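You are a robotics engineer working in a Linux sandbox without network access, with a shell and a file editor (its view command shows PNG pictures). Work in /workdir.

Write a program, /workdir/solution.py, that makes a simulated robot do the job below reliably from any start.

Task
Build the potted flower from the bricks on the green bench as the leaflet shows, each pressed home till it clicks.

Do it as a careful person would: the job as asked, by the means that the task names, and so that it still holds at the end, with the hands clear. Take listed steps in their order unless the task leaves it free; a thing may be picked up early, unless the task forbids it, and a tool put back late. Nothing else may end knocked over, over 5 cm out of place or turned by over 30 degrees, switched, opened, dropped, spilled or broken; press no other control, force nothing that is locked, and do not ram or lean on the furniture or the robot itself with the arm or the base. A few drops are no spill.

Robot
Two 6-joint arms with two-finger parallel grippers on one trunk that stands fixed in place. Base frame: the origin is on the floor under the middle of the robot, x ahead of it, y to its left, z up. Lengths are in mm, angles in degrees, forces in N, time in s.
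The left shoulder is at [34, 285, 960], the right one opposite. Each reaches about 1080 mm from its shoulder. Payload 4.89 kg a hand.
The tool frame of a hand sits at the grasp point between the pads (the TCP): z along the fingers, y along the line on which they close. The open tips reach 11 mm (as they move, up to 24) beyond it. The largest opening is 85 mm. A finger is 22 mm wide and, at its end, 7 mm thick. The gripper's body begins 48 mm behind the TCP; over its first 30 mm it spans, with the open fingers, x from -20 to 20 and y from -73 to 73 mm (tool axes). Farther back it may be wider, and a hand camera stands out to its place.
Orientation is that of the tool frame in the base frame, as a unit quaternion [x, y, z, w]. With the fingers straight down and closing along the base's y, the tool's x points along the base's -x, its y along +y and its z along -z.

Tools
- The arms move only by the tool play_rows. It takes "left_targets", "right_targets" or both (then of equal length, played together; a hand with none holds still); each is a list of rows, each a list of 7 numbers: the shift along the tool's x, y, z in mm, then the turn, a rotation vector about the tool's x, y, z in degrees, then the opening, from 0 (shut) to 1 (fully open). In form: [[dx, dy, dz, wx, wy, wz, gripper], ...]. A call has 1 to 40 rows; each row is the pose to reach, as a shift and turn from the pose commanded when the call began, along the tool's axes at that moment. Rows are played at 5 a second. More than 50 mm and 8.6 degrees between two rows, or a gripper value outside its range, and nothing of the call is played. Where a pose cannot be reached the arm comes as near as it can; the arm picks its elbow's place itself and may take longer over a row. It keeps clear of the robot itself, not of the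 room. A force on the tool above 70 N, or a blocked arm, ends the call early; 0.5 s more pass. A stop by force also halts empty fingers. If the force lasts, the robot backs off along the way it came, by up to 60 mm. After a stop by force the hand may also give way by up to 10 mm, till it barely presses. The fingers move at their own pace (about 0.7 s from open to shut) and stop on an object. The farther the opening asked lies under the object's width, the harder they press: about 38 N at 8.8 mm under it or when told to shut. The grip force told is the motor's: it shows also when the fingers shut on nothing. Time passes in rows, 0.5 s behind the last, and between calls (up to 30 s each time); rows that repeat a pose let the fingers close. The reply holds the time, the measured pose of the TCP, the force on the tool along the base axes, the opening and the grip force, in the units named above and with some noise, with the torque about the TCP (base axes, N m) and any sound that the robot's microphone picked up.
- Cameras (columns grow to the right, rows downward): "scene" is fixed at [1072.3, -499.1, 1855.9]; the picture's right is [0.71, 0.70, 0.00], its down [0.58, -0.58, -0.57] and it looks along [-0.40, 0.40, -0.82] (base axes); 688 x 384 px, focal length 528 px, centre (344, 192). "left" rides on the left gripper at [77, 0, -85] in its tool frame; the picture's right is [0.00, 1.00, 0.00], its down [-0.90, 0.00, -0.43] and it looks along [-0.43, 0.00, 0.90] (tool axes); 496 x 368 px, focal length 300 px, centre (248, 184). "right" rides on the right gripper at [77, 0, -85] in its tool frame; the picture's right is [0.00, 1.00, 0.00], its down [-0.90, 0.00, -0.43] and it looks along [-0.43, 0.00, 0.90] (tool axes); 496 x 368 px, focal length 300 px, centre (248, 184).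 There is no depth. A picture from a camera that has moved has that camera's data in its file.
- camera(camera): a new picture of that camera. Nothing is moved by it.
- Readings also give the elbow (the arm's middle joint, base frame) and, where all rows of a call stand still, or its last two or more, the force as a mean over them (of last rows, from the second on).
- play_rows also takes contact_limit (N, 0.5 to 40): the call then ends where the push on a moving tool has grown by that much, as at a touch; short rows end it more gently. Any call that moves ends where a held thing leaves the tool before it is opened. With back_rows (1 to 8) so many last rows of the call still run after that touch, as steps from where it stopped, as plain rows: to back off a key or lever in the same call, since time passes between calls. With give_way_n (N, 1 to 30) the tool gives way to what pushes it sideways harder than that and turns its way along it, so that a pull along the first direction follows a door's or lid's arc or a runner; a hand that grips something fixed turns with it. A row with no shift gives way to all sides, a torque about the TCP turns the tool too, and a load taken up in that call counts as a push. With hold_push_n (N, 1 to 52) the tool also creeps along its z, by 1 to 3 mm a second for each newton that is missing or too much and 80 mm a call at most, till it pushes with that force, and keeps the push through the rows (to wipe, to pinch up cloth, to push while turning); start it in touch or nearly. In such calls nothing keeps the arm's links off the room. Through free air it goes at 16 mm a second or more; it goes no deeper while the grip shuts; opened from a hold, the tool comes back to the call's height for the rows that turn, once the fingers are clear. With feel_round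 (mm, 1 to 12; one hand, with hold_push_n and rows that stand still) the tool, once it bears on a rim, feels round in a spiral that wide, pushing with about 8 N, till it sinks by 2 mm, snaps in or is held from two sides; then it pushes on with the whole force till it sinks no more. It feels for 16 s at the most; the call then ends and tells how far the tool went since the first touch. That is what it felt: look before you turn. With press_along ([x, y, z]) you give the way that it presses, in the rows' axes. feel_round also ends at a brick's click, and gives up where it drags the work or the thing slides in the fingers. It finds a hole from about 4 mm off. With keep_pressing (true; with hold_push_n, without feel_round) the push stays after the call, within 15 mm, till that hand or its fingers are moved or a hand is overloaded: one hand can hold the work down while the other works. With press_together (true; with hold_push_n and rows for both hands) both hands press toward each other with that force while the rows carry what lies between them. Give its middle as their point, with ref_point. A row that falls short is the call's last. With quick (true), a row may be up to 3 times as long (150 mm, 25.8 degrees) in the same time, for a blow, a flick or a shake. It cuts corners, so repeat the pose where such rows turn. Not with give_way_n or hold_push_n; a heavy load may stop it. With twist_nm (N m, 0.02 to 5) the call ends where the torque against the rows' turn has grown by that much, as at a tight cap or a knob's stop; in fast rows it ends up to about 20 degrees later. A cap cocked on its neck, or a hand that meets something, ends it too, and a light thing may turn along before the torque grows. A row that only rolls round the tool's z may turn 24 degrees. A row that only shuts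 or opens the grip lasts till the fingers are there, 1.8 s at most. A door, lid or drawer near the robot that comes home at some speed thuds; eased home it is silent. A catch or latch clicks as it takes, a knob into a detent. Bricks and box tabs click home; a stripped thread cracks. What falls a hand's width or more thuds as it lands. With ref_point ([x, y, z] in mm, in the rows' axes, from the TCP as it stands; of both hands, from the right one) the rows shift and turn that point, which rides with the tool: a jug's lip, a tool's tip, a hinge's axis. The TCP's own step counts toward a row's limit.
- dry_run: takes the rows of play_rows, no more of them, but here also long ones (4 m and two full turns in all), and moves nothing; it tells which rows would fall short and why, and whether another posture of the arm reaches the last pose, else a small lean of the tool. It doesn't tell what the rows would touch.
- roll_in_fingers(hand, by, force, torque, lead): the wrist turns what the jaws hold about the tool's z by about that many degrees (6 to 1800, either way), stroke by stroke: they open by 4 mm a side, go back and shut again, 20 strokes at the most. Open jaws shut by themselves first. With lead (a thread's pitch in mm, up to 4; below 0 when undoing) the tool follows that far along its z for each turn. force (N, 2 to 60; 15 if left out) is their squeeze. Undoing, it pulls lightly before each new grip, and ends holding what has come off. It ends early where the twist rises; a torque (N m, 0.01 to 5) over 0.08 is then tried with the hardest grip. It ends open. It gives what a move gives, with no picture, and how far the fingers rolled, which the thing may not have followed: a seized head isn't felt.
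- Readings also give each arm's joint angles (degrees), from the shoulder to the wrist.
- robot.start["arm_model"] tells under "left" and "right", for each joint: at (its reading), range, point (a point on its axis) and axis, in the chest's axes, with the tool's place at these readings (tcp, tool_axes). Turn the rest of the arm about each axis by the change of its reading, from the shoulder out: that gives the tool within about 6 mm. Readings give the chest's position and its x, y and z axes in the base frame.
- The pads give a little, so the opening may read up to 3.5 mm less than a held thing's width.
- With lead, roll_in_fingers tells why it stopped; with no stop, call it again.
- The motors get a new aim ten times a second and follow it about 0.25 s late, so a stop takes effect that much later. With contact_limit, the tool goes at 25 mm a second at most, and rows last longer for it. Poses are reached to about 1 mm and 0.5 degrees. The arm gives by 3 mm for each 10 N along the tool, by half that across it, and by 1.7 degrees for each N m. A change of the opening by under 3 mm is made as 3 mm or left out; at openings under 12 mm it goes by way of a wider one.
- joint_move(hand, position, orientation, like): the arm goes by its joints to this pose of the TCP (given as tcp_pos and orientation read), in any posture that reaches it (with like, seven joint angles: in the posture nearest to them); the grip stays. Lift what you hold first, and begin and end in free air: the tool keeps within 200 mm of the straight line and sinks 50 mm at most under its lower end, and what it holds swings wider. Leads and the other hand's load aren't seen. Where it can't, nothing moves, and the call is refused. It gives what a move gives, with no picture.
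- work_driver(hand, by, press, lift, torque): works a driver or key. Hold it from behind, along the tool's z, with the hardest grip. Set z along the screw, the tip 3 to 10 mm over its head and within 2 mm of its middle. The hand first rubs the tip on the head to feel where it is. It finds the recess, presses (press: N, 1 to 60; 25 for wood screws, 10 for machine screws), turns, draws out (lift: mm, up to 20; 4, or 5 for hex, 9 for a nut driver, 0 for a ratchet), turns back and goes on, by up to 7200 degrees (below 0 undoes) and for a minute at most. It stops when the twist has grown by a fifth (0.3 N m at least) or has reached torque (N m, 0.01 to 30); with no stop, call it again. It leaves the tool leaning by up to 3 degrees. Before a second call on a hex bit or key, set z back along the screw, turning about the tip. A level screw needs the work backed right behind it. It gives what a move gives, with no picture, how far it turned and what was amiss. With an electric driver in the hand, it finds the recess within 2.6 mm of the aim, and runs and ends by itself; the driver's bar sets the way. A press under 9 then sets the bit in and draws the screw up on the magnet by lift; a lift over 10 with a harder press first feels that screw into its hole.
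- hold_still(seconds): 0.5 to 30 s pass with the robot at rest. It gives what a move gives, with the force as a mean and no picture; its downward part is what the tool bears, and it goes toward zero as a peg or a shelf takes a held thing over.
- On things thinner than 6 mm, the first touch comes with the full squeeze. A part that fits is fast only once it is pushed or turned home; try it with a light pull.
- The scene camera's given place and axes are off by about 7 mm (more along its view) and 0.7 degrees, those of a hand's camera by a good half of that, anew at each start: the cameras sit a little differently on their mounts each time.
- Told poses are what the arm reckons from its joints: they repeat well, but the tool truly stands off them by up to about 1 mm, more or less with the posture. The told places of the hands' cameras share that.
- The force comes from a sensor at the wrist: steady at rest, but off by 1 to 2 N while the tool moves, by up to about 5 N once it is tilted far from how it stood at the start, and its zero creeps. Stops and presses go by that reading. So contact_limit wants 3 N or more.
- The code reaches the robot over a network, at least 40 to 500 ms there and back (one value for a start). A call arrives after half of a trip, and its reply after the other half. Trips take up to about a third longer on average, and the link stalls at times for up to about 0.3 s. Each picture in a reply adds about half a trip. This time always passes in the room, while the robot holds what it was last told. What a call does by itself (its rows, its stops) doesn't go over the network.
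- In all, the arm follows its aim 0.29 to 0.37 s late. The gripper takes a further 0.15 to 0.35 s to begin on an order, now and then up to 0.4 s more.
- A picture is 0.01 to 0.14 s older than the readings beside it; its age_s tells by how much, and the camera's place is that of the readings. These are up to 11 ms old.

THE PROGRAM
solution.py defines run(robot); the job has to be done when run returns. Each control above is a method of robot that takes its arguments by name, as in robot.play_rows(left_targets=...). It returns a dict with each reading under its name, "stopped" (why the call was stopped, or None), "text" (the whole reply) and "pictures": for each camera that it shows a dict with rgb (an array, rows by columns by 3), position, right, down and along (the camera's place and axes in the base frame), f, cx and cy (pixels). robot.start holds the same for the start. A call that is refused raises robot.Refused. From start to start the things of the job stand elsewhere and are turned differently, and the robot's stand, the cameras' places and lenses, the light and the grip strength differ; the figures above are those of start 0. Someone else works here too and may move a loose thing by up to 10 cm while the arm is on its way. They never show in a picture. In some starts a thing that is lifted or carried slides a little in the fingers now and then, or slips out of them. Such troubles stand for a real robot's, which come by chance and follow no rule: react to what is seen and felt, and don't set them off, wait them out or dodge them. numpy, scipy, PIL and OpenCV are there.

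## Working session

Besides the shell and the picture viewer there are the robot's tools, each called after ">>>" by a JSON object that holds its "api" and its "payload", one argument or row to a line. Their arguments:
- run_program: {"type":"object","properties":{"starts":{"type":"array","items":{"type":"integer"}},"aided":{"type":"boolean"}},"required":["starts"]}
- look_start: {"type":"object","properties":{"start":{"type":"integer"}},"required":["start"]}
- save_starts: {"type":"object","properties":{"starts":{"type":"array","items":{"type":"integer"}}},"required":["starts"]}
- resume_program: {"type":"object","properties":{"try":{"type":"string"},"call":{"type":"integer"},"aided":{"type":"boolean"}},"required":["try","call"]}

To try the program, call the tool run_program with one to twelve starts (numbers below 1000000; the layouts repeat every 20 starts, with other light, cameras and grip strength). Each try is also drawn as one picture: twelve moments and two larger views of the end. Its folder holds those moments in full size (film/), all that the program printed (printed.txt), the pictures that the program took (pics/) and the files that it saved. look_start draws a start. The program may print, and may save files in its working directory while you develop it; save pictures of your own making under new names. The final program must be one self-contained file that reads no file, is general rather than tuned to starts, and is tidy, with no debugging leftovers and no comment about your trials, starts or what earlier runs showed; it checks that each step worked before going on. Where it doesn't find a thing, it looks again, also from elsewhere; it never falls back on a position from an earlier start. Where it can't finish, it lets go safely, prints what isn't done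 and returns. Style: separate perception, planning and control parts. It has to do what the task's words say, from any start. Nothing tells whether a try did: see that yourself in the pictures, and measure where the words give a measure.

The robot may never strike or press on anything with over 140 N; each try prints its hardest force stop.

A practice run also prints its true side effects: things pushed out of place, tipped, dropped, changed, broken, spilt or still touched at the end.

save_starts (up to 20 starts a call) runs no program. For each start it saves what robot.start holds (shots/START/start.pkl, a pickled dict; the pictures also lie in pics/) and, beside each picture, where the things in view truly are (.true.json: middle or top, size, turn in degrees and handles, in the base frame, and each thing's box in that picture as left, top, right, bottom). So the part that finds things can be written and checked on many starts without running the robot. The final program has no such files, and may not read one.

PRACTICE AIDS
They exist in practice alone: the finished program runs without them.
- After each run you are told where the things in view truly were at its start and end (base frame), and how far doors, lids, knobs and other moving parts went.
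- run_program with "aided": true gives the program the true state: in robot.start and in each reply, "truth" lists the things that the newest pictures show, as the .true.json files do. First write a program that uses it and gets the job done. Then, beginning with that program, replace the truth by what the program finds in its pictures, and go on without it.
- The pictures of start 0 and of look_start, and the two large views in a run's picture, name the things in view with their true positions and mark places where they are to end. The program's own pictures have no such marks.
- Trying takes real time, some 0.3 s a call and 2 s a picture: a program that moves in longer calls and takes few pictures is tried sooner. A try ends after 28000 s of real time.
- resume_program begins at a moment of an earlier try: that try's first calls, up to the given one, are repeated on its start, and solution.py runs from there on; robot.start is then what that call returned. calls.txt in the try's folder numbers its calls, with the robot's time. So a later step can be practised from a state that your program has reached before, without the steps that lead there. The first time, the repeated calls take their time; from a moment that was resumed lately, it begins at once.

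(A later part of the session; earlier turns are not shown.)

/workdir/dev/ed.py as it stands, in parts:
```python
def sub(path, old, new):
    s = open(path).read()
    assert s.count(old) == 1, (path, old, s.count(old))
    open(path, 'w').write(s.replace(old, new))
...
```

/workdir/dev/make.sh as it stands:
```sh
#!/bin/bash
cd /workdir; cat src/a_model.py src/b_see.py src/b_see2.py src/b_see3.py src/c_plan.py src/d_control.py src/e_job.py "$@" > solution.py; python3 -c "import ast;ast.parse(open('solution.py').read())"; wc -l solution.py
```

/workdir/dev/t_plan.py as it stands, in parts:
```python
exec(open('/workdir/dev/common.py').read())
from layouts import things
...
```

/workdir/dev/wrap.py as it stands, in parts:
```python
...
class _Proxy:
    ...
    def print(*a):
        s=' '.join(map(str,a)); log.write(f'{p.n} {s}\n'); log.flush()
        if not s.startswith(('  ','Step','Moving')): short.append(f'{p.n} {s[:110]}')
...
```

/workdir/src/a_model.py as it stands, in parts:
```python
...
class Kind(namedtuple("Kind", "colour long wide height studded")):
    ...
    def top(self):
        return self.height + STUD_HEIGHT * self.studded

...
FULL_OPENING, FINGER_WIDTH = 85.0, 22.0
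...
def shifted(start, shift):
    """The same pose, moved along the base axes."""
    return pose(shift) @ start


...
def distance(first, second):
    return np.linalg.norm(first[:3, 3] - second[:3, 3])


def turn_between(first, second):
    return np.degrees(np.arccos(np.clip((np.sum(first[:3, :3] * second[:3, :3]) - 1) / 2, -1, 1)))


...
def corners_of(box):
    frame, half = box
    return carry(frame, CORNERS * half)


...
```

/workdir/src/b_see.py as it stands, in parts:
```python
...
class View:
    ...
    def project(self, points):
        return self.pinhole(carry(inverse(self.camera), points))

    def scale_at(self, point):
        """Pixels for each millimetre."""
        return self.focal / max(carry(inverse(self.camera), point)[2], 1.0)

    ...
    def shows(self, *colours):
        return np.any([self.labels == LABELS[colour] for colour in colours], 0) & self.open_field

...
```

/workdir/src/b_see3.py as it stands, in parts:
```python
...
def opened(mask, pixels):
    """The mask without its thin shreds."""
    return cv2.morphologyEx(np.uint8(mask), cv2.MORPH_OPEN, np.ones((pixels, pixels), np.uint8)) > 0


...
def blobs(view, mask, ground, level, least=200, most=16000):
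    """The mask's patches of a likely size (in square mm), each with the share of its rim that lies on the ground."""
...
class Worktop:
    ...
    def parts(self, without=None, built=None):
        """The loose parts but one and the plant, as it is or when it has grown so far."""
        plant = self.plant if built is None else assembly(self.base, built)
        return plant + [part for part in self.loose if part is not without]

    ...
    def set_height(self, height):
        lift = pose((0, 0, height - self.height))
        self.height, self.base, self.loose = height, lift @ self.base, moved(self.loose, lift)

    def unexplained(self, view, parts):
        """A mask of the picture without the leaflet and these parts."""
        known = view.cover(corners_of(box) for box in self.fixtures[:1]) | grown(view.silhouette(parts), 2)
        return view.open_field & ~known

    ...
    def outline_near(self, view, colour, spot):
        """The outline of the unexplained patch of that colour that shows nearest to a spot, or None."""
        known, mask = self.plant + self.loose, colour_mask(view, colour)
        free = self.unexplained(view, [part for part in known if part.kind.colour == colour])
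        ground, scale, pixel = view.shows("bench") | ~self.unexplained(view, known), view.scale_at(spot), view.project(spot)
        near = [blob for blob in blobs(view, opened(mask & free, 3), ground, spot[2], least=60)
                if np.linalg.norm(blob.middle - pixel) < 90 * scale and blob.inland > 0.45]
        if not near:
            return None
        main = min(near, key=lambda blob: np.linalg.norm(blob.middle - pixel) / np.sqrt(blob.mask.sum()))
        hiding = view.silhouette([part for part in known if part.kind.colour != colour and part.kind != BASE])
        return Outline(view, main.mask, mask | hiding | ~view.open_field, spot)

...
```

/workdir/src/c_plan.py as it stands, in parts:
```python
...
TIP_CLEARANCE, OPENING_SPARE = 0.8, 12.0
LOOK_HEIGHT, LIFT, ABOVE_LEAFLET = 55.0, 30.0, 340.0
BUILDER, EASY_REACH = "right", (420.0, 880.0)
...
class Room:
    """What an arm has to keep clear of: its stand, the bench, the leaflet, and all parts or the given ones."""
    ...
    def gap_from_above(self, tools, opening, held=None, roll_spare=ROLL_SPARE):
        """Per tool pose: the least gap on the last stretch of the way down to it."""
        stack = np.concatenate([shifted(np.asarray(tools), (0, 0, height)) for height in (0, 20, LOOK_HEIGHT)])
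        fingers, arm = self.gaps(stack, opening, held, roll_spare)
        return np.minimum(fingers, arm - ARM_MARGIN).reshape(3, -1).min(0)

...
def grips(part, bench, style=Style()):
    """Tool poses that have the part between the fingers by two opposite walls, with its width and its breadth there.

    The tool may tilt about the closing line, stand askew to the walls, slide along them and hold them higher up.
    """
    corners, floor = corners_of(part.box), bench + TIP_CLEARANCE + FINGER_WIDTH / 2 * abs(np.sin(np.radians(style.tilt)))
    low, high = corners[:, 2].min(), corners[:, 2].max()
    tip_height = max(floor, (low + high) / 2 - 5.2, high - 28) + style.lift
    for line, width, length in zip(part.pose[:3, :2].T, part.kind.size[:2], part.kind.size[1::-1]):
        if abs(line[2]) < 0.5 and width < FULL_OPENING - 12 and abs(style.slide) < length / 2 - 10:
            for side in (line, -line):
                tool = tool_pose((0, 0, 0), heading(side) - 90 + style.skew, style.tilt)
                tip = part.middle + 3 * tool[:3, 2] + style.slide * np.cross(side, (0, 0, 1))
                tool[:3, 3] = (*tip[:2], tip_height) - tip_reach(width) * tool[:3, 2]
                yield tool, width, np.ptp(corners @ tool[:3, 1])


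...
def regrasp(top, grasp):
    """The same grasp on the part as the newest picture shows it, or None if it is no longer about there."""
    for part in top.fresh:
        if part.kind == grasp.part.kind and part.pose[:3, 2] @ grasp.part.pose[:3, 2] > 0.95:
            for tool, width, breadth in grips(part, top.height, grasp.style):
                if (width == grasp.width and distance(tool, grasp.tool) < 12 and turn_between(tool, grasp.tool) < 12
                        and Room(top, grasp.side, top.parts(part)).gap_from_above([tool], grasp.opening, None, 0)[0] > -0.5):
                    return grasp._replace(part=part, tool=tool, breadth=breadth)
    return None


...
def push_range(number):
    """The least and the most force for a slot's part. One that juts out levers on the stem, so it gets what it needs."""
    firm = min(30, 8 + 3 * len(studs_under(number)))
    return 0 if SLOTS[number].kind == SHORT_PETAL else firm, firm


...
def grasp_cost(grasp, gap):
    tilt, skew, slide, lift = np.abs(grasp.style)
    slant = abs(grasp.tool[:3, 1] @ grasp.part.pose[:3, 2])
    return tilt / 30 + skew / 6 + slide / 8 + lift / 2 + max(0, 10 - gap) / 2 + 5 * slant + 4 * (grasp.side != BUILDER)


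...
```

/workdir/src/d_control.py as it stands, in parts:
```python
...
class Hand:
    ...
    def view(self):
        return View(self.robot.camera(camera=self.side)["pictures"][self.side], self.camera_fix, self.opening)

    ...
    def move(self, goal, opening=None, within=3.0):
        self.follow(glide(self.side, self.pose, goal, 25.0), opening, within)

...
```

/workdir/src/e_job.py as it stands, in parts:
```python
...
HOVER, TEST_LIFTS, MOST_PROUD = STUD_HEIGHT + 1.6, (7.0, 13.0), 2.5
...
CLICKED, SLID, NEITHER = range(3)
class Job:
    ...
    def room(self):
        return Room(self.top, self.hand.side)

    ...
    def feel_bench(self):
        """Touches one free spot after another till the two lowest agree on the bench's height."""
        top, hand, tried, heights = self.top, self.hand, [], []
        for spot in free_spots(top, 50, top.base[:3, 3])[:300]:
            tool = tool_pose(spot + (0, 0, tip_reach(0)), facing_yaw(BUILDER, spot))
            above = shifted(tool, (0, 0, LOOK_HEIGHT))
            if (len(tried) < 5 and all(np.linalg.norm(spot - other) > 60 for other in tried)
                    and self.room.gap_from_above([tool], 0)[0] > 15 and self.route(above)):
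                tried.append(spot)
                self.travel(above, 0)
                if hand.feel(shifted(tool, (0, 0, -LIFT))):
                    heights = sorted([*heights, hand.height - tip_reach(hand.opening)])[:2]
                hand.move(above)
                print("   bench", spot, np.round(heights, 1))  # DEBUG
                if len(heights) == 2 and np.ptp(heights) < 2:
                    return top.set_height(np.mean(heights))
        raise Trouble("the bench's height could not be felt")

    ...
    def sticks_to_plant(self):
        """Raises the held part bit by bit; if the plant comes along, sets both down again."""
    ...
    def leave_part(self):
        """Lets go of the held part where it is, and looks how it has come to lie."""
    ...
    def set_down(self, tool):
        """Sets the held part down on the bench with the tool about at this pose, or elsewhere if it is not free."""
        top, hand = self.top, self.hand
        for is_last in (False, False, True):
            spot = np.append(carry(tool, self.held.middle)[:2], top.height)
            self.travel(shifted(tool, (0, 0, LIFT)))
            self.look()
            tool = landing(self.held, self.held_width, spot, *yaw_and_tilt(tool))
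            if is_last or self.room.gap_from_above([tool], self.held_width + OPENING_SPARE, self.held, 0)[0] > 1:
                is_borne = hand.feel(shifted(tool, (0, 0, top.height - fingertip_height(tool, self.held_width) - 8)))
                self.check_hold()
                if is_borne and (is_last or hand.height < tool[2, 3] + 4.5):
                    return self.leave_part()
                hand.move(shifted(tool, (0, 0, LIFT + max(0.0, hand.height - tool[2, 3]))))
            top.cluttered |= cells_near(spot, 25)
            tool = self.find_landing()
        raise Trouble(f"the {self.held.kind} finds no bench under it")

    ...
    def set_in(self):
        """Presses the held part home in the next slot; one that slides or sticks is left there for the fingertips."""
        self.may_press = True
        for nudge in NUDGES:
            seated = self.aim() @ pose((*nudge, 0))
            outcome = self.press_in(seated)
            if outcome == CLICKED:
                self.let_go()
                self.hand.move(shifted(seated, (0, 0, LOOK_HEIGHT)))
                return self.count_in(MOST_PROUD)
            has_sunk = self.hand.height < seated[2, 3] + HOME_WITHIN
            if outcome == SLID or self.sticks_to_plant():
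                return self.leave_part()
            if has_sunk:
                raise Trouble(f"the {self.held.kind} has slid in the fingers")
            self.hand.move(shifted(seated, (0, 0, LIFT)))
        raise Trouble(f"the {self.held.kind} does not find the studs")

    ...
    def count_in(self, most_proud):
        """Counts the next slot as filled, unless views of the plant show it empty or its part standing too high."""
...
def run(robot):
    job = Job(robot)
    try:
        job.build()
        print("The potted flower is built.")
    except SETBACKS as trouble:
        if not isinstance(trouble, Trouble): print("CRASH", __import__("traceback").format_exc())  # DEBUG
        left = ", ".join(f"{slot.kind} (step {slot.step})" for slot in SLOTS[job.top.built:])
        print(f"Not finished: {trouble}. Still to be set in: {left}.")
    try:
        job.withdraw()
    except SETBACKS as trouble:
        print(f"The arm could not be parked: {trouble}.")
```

View /tmp/m.png

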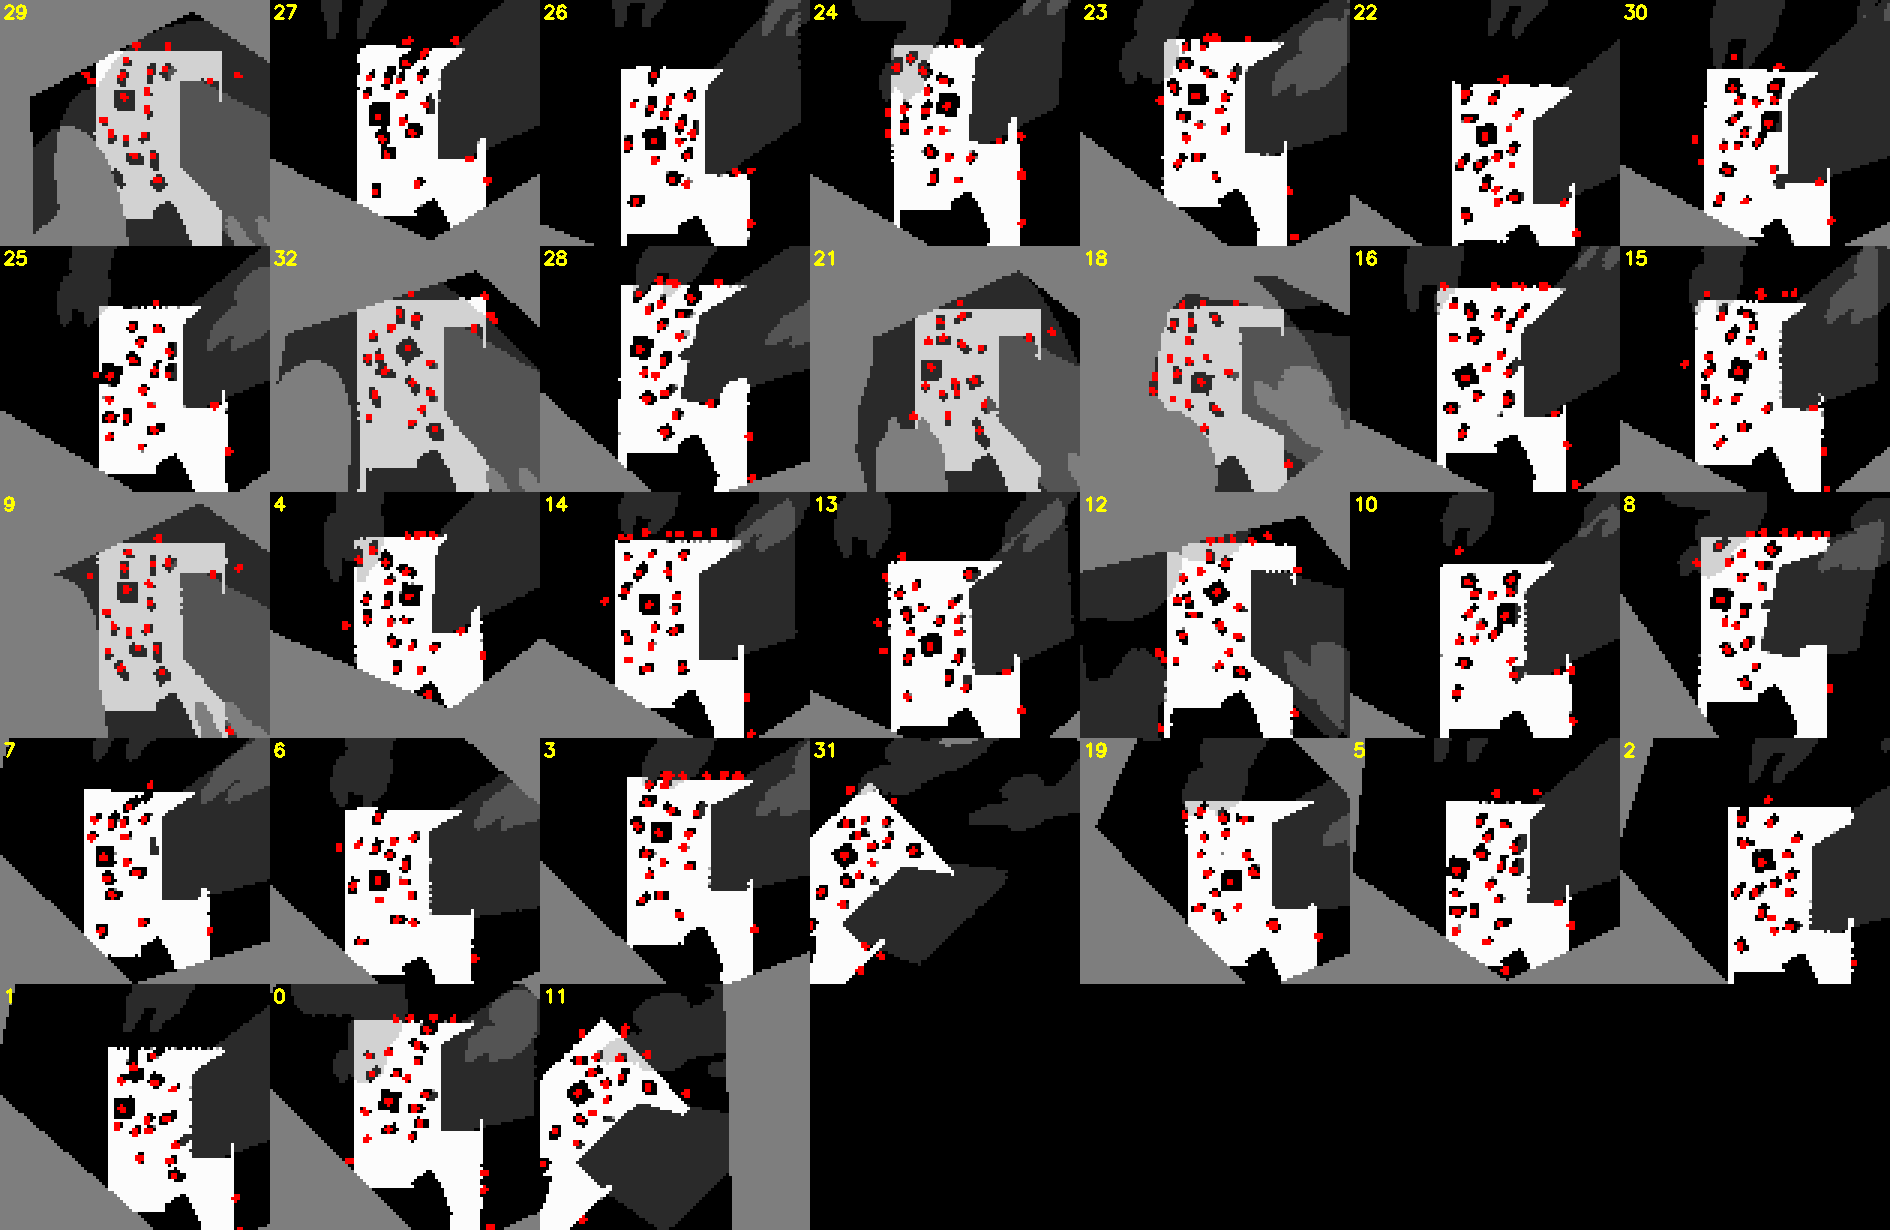

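```bash
cd /workdir; export OMP_NUM_THREADS=1; cat > /tmp/e5.py <<'E'
import sys; sys.path.insert(0,'/workdir/dev')
from ed import *
sub('src/b_see3.py','''        ground, scale, pixel = view.shows("bench") | ~self.unexplained(view, known), view.scale_at(spot), view.project(spot)
        near = [blob for blob in blobs(view, opened(mask & free, 3), ground, spot[2], least=60)
                if np.linalg.norm(blob.middle - pixel) < 90 * scale and blob.inland > 0.45]''','''        ground, pixel = view.shows("bench") | ~self.unexplained(view, known), view.project(spot)
        near = [blob for blob in blobs(view, opened(mask & free, 3), ground, spot[2], least=60)
                if np.linalg.norm(blob.middle - pixel) < 90 * view.scale_at(spot) and blob.inland > 0.45]''')
sub('src/c_plan.py','''    corners, floor = corners_of(part.box), bench + TIP_CLEARANCE + FINGER_WIDTH / 2 * abs(np.sin(np.radians(style.tilt)))
''','''    corners = corners_of(part.box)
    floor = bench + TIP_CLEARANCE + FINGER_WIDTH / 2 * abs(np.sin(np.radians(style.tilt)))
''')
sub('src/c_plan.py','''            for tool, width, breadth in grips(part, top.height, grasp.style):
                if (width == grasp.width and distance(tool, grasp.tool) < 12 and turn_between(tool, grasp.tool) < 12
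                        and Room(top, grasp.side, top.parts(part)).gap_from_above([tool], grasp.opening, None, 0)[0] > -0.5):''','''            room = Room(top, grasp.side, top.parts(part))
            for tool, width, breadth in grips(part, top.height, grasp.style):
                if (width == grasp.width and distance(tool, grasp.tool) < 12 and turn_between(tool, grasp.tool) < 12
                        and room.gap_from_above([tool], grasp.opening, None, 0)[0] > -0.5):''')
sub('src/c_plan.py','''"""The least and the most force for a slot's part. One that juts out levers on the stem, so it gets what it needs."""''','''"""The least and the most force for a slot's part; one that juts out and levers on the stem gets no least."""''')
sub('src/c_plan.py','''    return tilt / 30 + skew / 6 + slide / 8 + lift / 2 + max(0, 10 - gap) / 2 + 5 * slant + 4 * (grasp.side != BUILDER)''','''    return (tilt / 30 + skew / 6 + slide / 8 + lift / 2 + max(0, 10 - gap) / 2 + 5 * slant
            + 4 * (grasp.side != BUILDER))''')
sub('src/e_job.py','''        print(f"Not finished: {trouble}. Still to be set in: {left}.")''','''        print(f"Not finished: {trouble}. Still to be set in: {left or 'nothing'}.")''')
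sub('src/e_job.py','''            if len(heights) == 2 and np.ptp(heights) < 2:
                    return top.set_height(np.mean(heights))''','''            if len(heights) == 2 and np.ptp(heights) < 2:
                    top.set_height(np.mean(heights))
                    return''')
sub('src/e_job.py','''                    return self.leave_part()
                hand.move(shifted(tool, (0, 0, LIFT + max''','''                    self.leave_part()
                    return
                hand.move(shifted(tool, (0, 0, LIFT + max''')
sub('src/e_job.py','''                return self.count_in(MOST_PROUD)''','''                self.count_in(MOST_PROUD)
                return''')
sub('src/e_job.py','''            if outcome == SLID or self.sticks_to_plant():
                return self.leave_part()''','''            if outcome == SLID or self.sticks_to_plant():
                self.leave_part()
                return''')
E
python3 /tmp/e5.py; cat > dev/final.sh <<'E'
#!/bin/bash
cd /workdir; cat src/a_model.py src/b_see.py src/b_see2.py src/b_see3.py src/c_plan.py src/d_control.py src/e_job.py | grep -v '# DEBUG' > ${1:-solution.py}; python3 -c "import ast;ast.parse(open('${1:-solution.py}').read())"; wc -l ${1:-solution.py}
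E
chmod +x dev/final.sh; dev/final.sh /tmp/final.py; awk 'length>120{print FILENAME": "FNR": "length}' /tmp/final.py; python3 -m pyflakes /tmp/final.py 2>&1 | head; python3 - <<'E'
import re,ast,collections
s=open('/tmp/final.py').read(); t=ast.parse(s); c=collections.Counter(re.findall(r'[A-Za-z_]\w*',s))
names=set()
for n in ast.walk(t):
    if isinstance(n,(ast.FunctionDef,ast.ClassDef)): names.add(n.name)
    if isinstance(n,ast.Name) and isinstance(n.ctx,ast.Store): names.add(n.id)
    if isinstance(n,ast.Attribute) and isinstance(n.ctx,ast.Store): names.add(n.attr)
    if isinstance(n,ast.alias): names.add(n.asname or n.name)
print([n for n in names if c[n]<2])
for f in ast.walk(t):
    if isinstance(f,ast.FunctionDef):
        st={n.id for n in ast.walk(f) if isinstance(n,ast.Name) and isinstance(n.ctx,ast.Store)}|{a.arg for a in f.args.args}
        ld={n.id for n in ast.walk(f) if isinstance(n,ast.Name) and isinstance(n.ctx,ast.Load)}
        if st-ld-{'_','self'}: print(f.name,st-ld-{'_','self'})
E
(timeout 560 python3 dev/t_plan.py $(seq 0 9) > /tmp/p1.txt 2>&1 & timeout 560 python3 dev/t_plan.py $(seq 10 19) > /tmp/p2.txt 2>&1; wait); cut -c1-220 /tmp/p1.txt /tmp/p2.txt | tail -60
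```

```text
2473 /tmp/final.py
python3.13: No module named pyflakes
['__str__', 'run']
0 1  [orange 2x4 [248. 155.] 3.9r (0, 0, -16) -> [270.  15.]] 12132-111112221
1 5  [white 2x [696. -54.] 0.0r (0, 0, 0) -> [765. -45.]] [black 2x4 [855.  61.] 1.0r (15, 0, 0) -> [810.  30.]] [green 2x6 [341. 132.] 1.0r (15, 0, 0) -> [360. 120.]] [red 2x2 [874. 206.] 2.0r (-30, 0, 0) -> [840. -30.]
2 5  [black 2x4 [779. 217.] 1.0r (15, 0, 0) -> [495. 165.]] [red 2x4 [888.  68.] 1.0r (15, 0, 0) -> [840. -15.]] [orange 2x4 [786.  39.] 0.0r (0, 0, 0) -> [780.  60.]] [white 2x [908. 128.] 1.7r (25, 0, 0) -> [480.  45.]
3 2  [orange 2x4 [370. 157.] 1.0r (15, 0, 0) -> [375. 135.]] [black 2x4 [883.  68.] 1.0r (-15, 0, 0) -> [795.  60.]] [green 2x2 [235.  -2.] 1.0r (15, 0, 0) -> [270.  -0.]] [red 2x2 [241. -92.] 1.0r (15, 0, 0) -> [255.  6
4 1  [red 2x2 [ 269. -109.] 1.0r (15, 0, 0) -> [ 345. -105.]] [white 2x [880. 127.] 1.7r (25, 0, 0) -> [810. -45.]] [red 2x2 [771. 186.] 6.0r (-30, 24, 0) -> [690. 105.]] 131323111112211
5 1  [green 2x2 [951. -99.] 1.0r (-15, 0, 0) -> [780. -15.]] [red 2x4 [918. 125.] 2.2r (-30, 0, 0) -> [720. 150.]] [white 2x [1003.   63.] 3.0r (45, 0, 0) -> [780.  60.]] 131323121112221
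6 2  [white 2x [810. -80.] 0.0r (0, 0, 0) -> [870. -90.]] [orange 2x4 [909.   5.] 1.0r (15, 0, 0) -> [ 900. -165.]] [green 2x2 [923.  83.] 2.0r (-30, 0, 0) -> [810.  30.]] [red 2x4 [1019. -177.] 2.2r (-30, 0, 0) -> [ 825
7 1  [red 2x4 [ 959. -115.] 1.0r (-15, 0, 0) -> [ 885. -120.]] [red 2x2 [917.  90.] 1.7r (25, 0, 0) -> [810.  30.]] [NONE green 2x6 plate [533. 147. 743.]] 1323231None1111221
8 1  [red 2x4 [933. -30.] 1.0r (15, 0, 0) -> [855. -60.]] 131-24111112211
9 1  [orange 2x4 [341. 200.] 1.7r (25, 0, 0) -> [450. 195.]] [red 2x4 [887. 160.] 2.0r (-30, 0, 0) -> [690. 180.]] 122323151112221
10 2  [white 2x [842. 148.] 1.0r (15, 0, 0) -> [765. 105.]] [red 2x4 [1001. -129.] 1.7r (25, 0, 0) -> [825.   0.]] [green 2x2 [1006.    4.] 3.0r (45, 0, 0) -> [795. -75.]] [orange 2x4 [913. 170.] 6.0r (-30, 24, 0) -> [ 5
11 0  131323113112223
12 2  [black 2x4 [574. 167.] 0.0r (0, 0, 0) -> [615. 150.]] [black 2x4 [866.  62.] 1.0r (-15, 0, 0) -> [810.  30.]] [orange 2x4 [889. 171.] 2.3r (35, 0, 0) -> [855. -45.]] 032223111001201
13 2  [orange 2x4 [836.  85.] 1.0r (15, 0, 0) -> [765. 105.]] [red 2x4 [940.  32.] 1.7r (25, 0, 0) -> [525. -15.]] [black 2x4 [1030. -165.] 2.0r (-30, 0, 0) -> [ 435. -180.]] [red 2x4 [975. 120.] 5.0r (-45, 12, 0) -> [46
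14 1  [orange 2x4 [882.  76.] 1.0r (15, 0, 0) -> [810.  30.]] 131323111212221
15 1  [red 2x4 [ 968. -130.] 1.0r (15, 0, 0) -> [ 840. -105.]] [red 2x4 [890. -15.] 1.0r (-15, 0, 0) -> [840. -15.]] 132333111212221
16 2  [orange 2x4 [938. -84.] 1.0r (15, 0, 0) -> [855. -60.]] [white 2x [849. 110.] 1.0r (15, 0, 0) -> [795.  60.]] [green 2x6 [323. 218.] 1.9r (25, 0, 0) -> [465.  75.]] 032234011102511
17 1  [red 2x4 [743. -52.] 0.0r (0, 0, 0) -> [750.   0.]] [red 2x2 [ 936. -127.] 1.0r (15, 0, 0) -> [ 885. -135.]] 131323121112221
18 1  [black 2x4 [903. -25.] 1.0r (15, 0, 0) -> [855. -45.]] [orange 2x4 [995. -62.] 2.0r (-30, 0, 0) -> [ 840. -165.]] 121323111112211
19 3  [red 2x4 [880.  48.] 1.0r (-15, 0, 0) -> [765. -30.]] [white 2x [833. 153.] 1.0r (15, 0, 0) -> [600. 270.]] [green 2x6 [396. 188.] 1.2r (15, 0, 0) -> [420. 180.]] [orange 2x4 [927. 319.] 8.0l (-30, -12, 0) -> [525.
```

```bash
cd /workdir; dev/make.sh dev/wrap.py; cp -r src src_bak_1000; df -h /workdir | tail -1; free -g | head -2
```

```text
2515 solution.py
/dev/vda        252G  8.8G   73G  11% /
               total        used        free      shared  buff/cache   available
Mem:               3           0           2           0           0           3
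```

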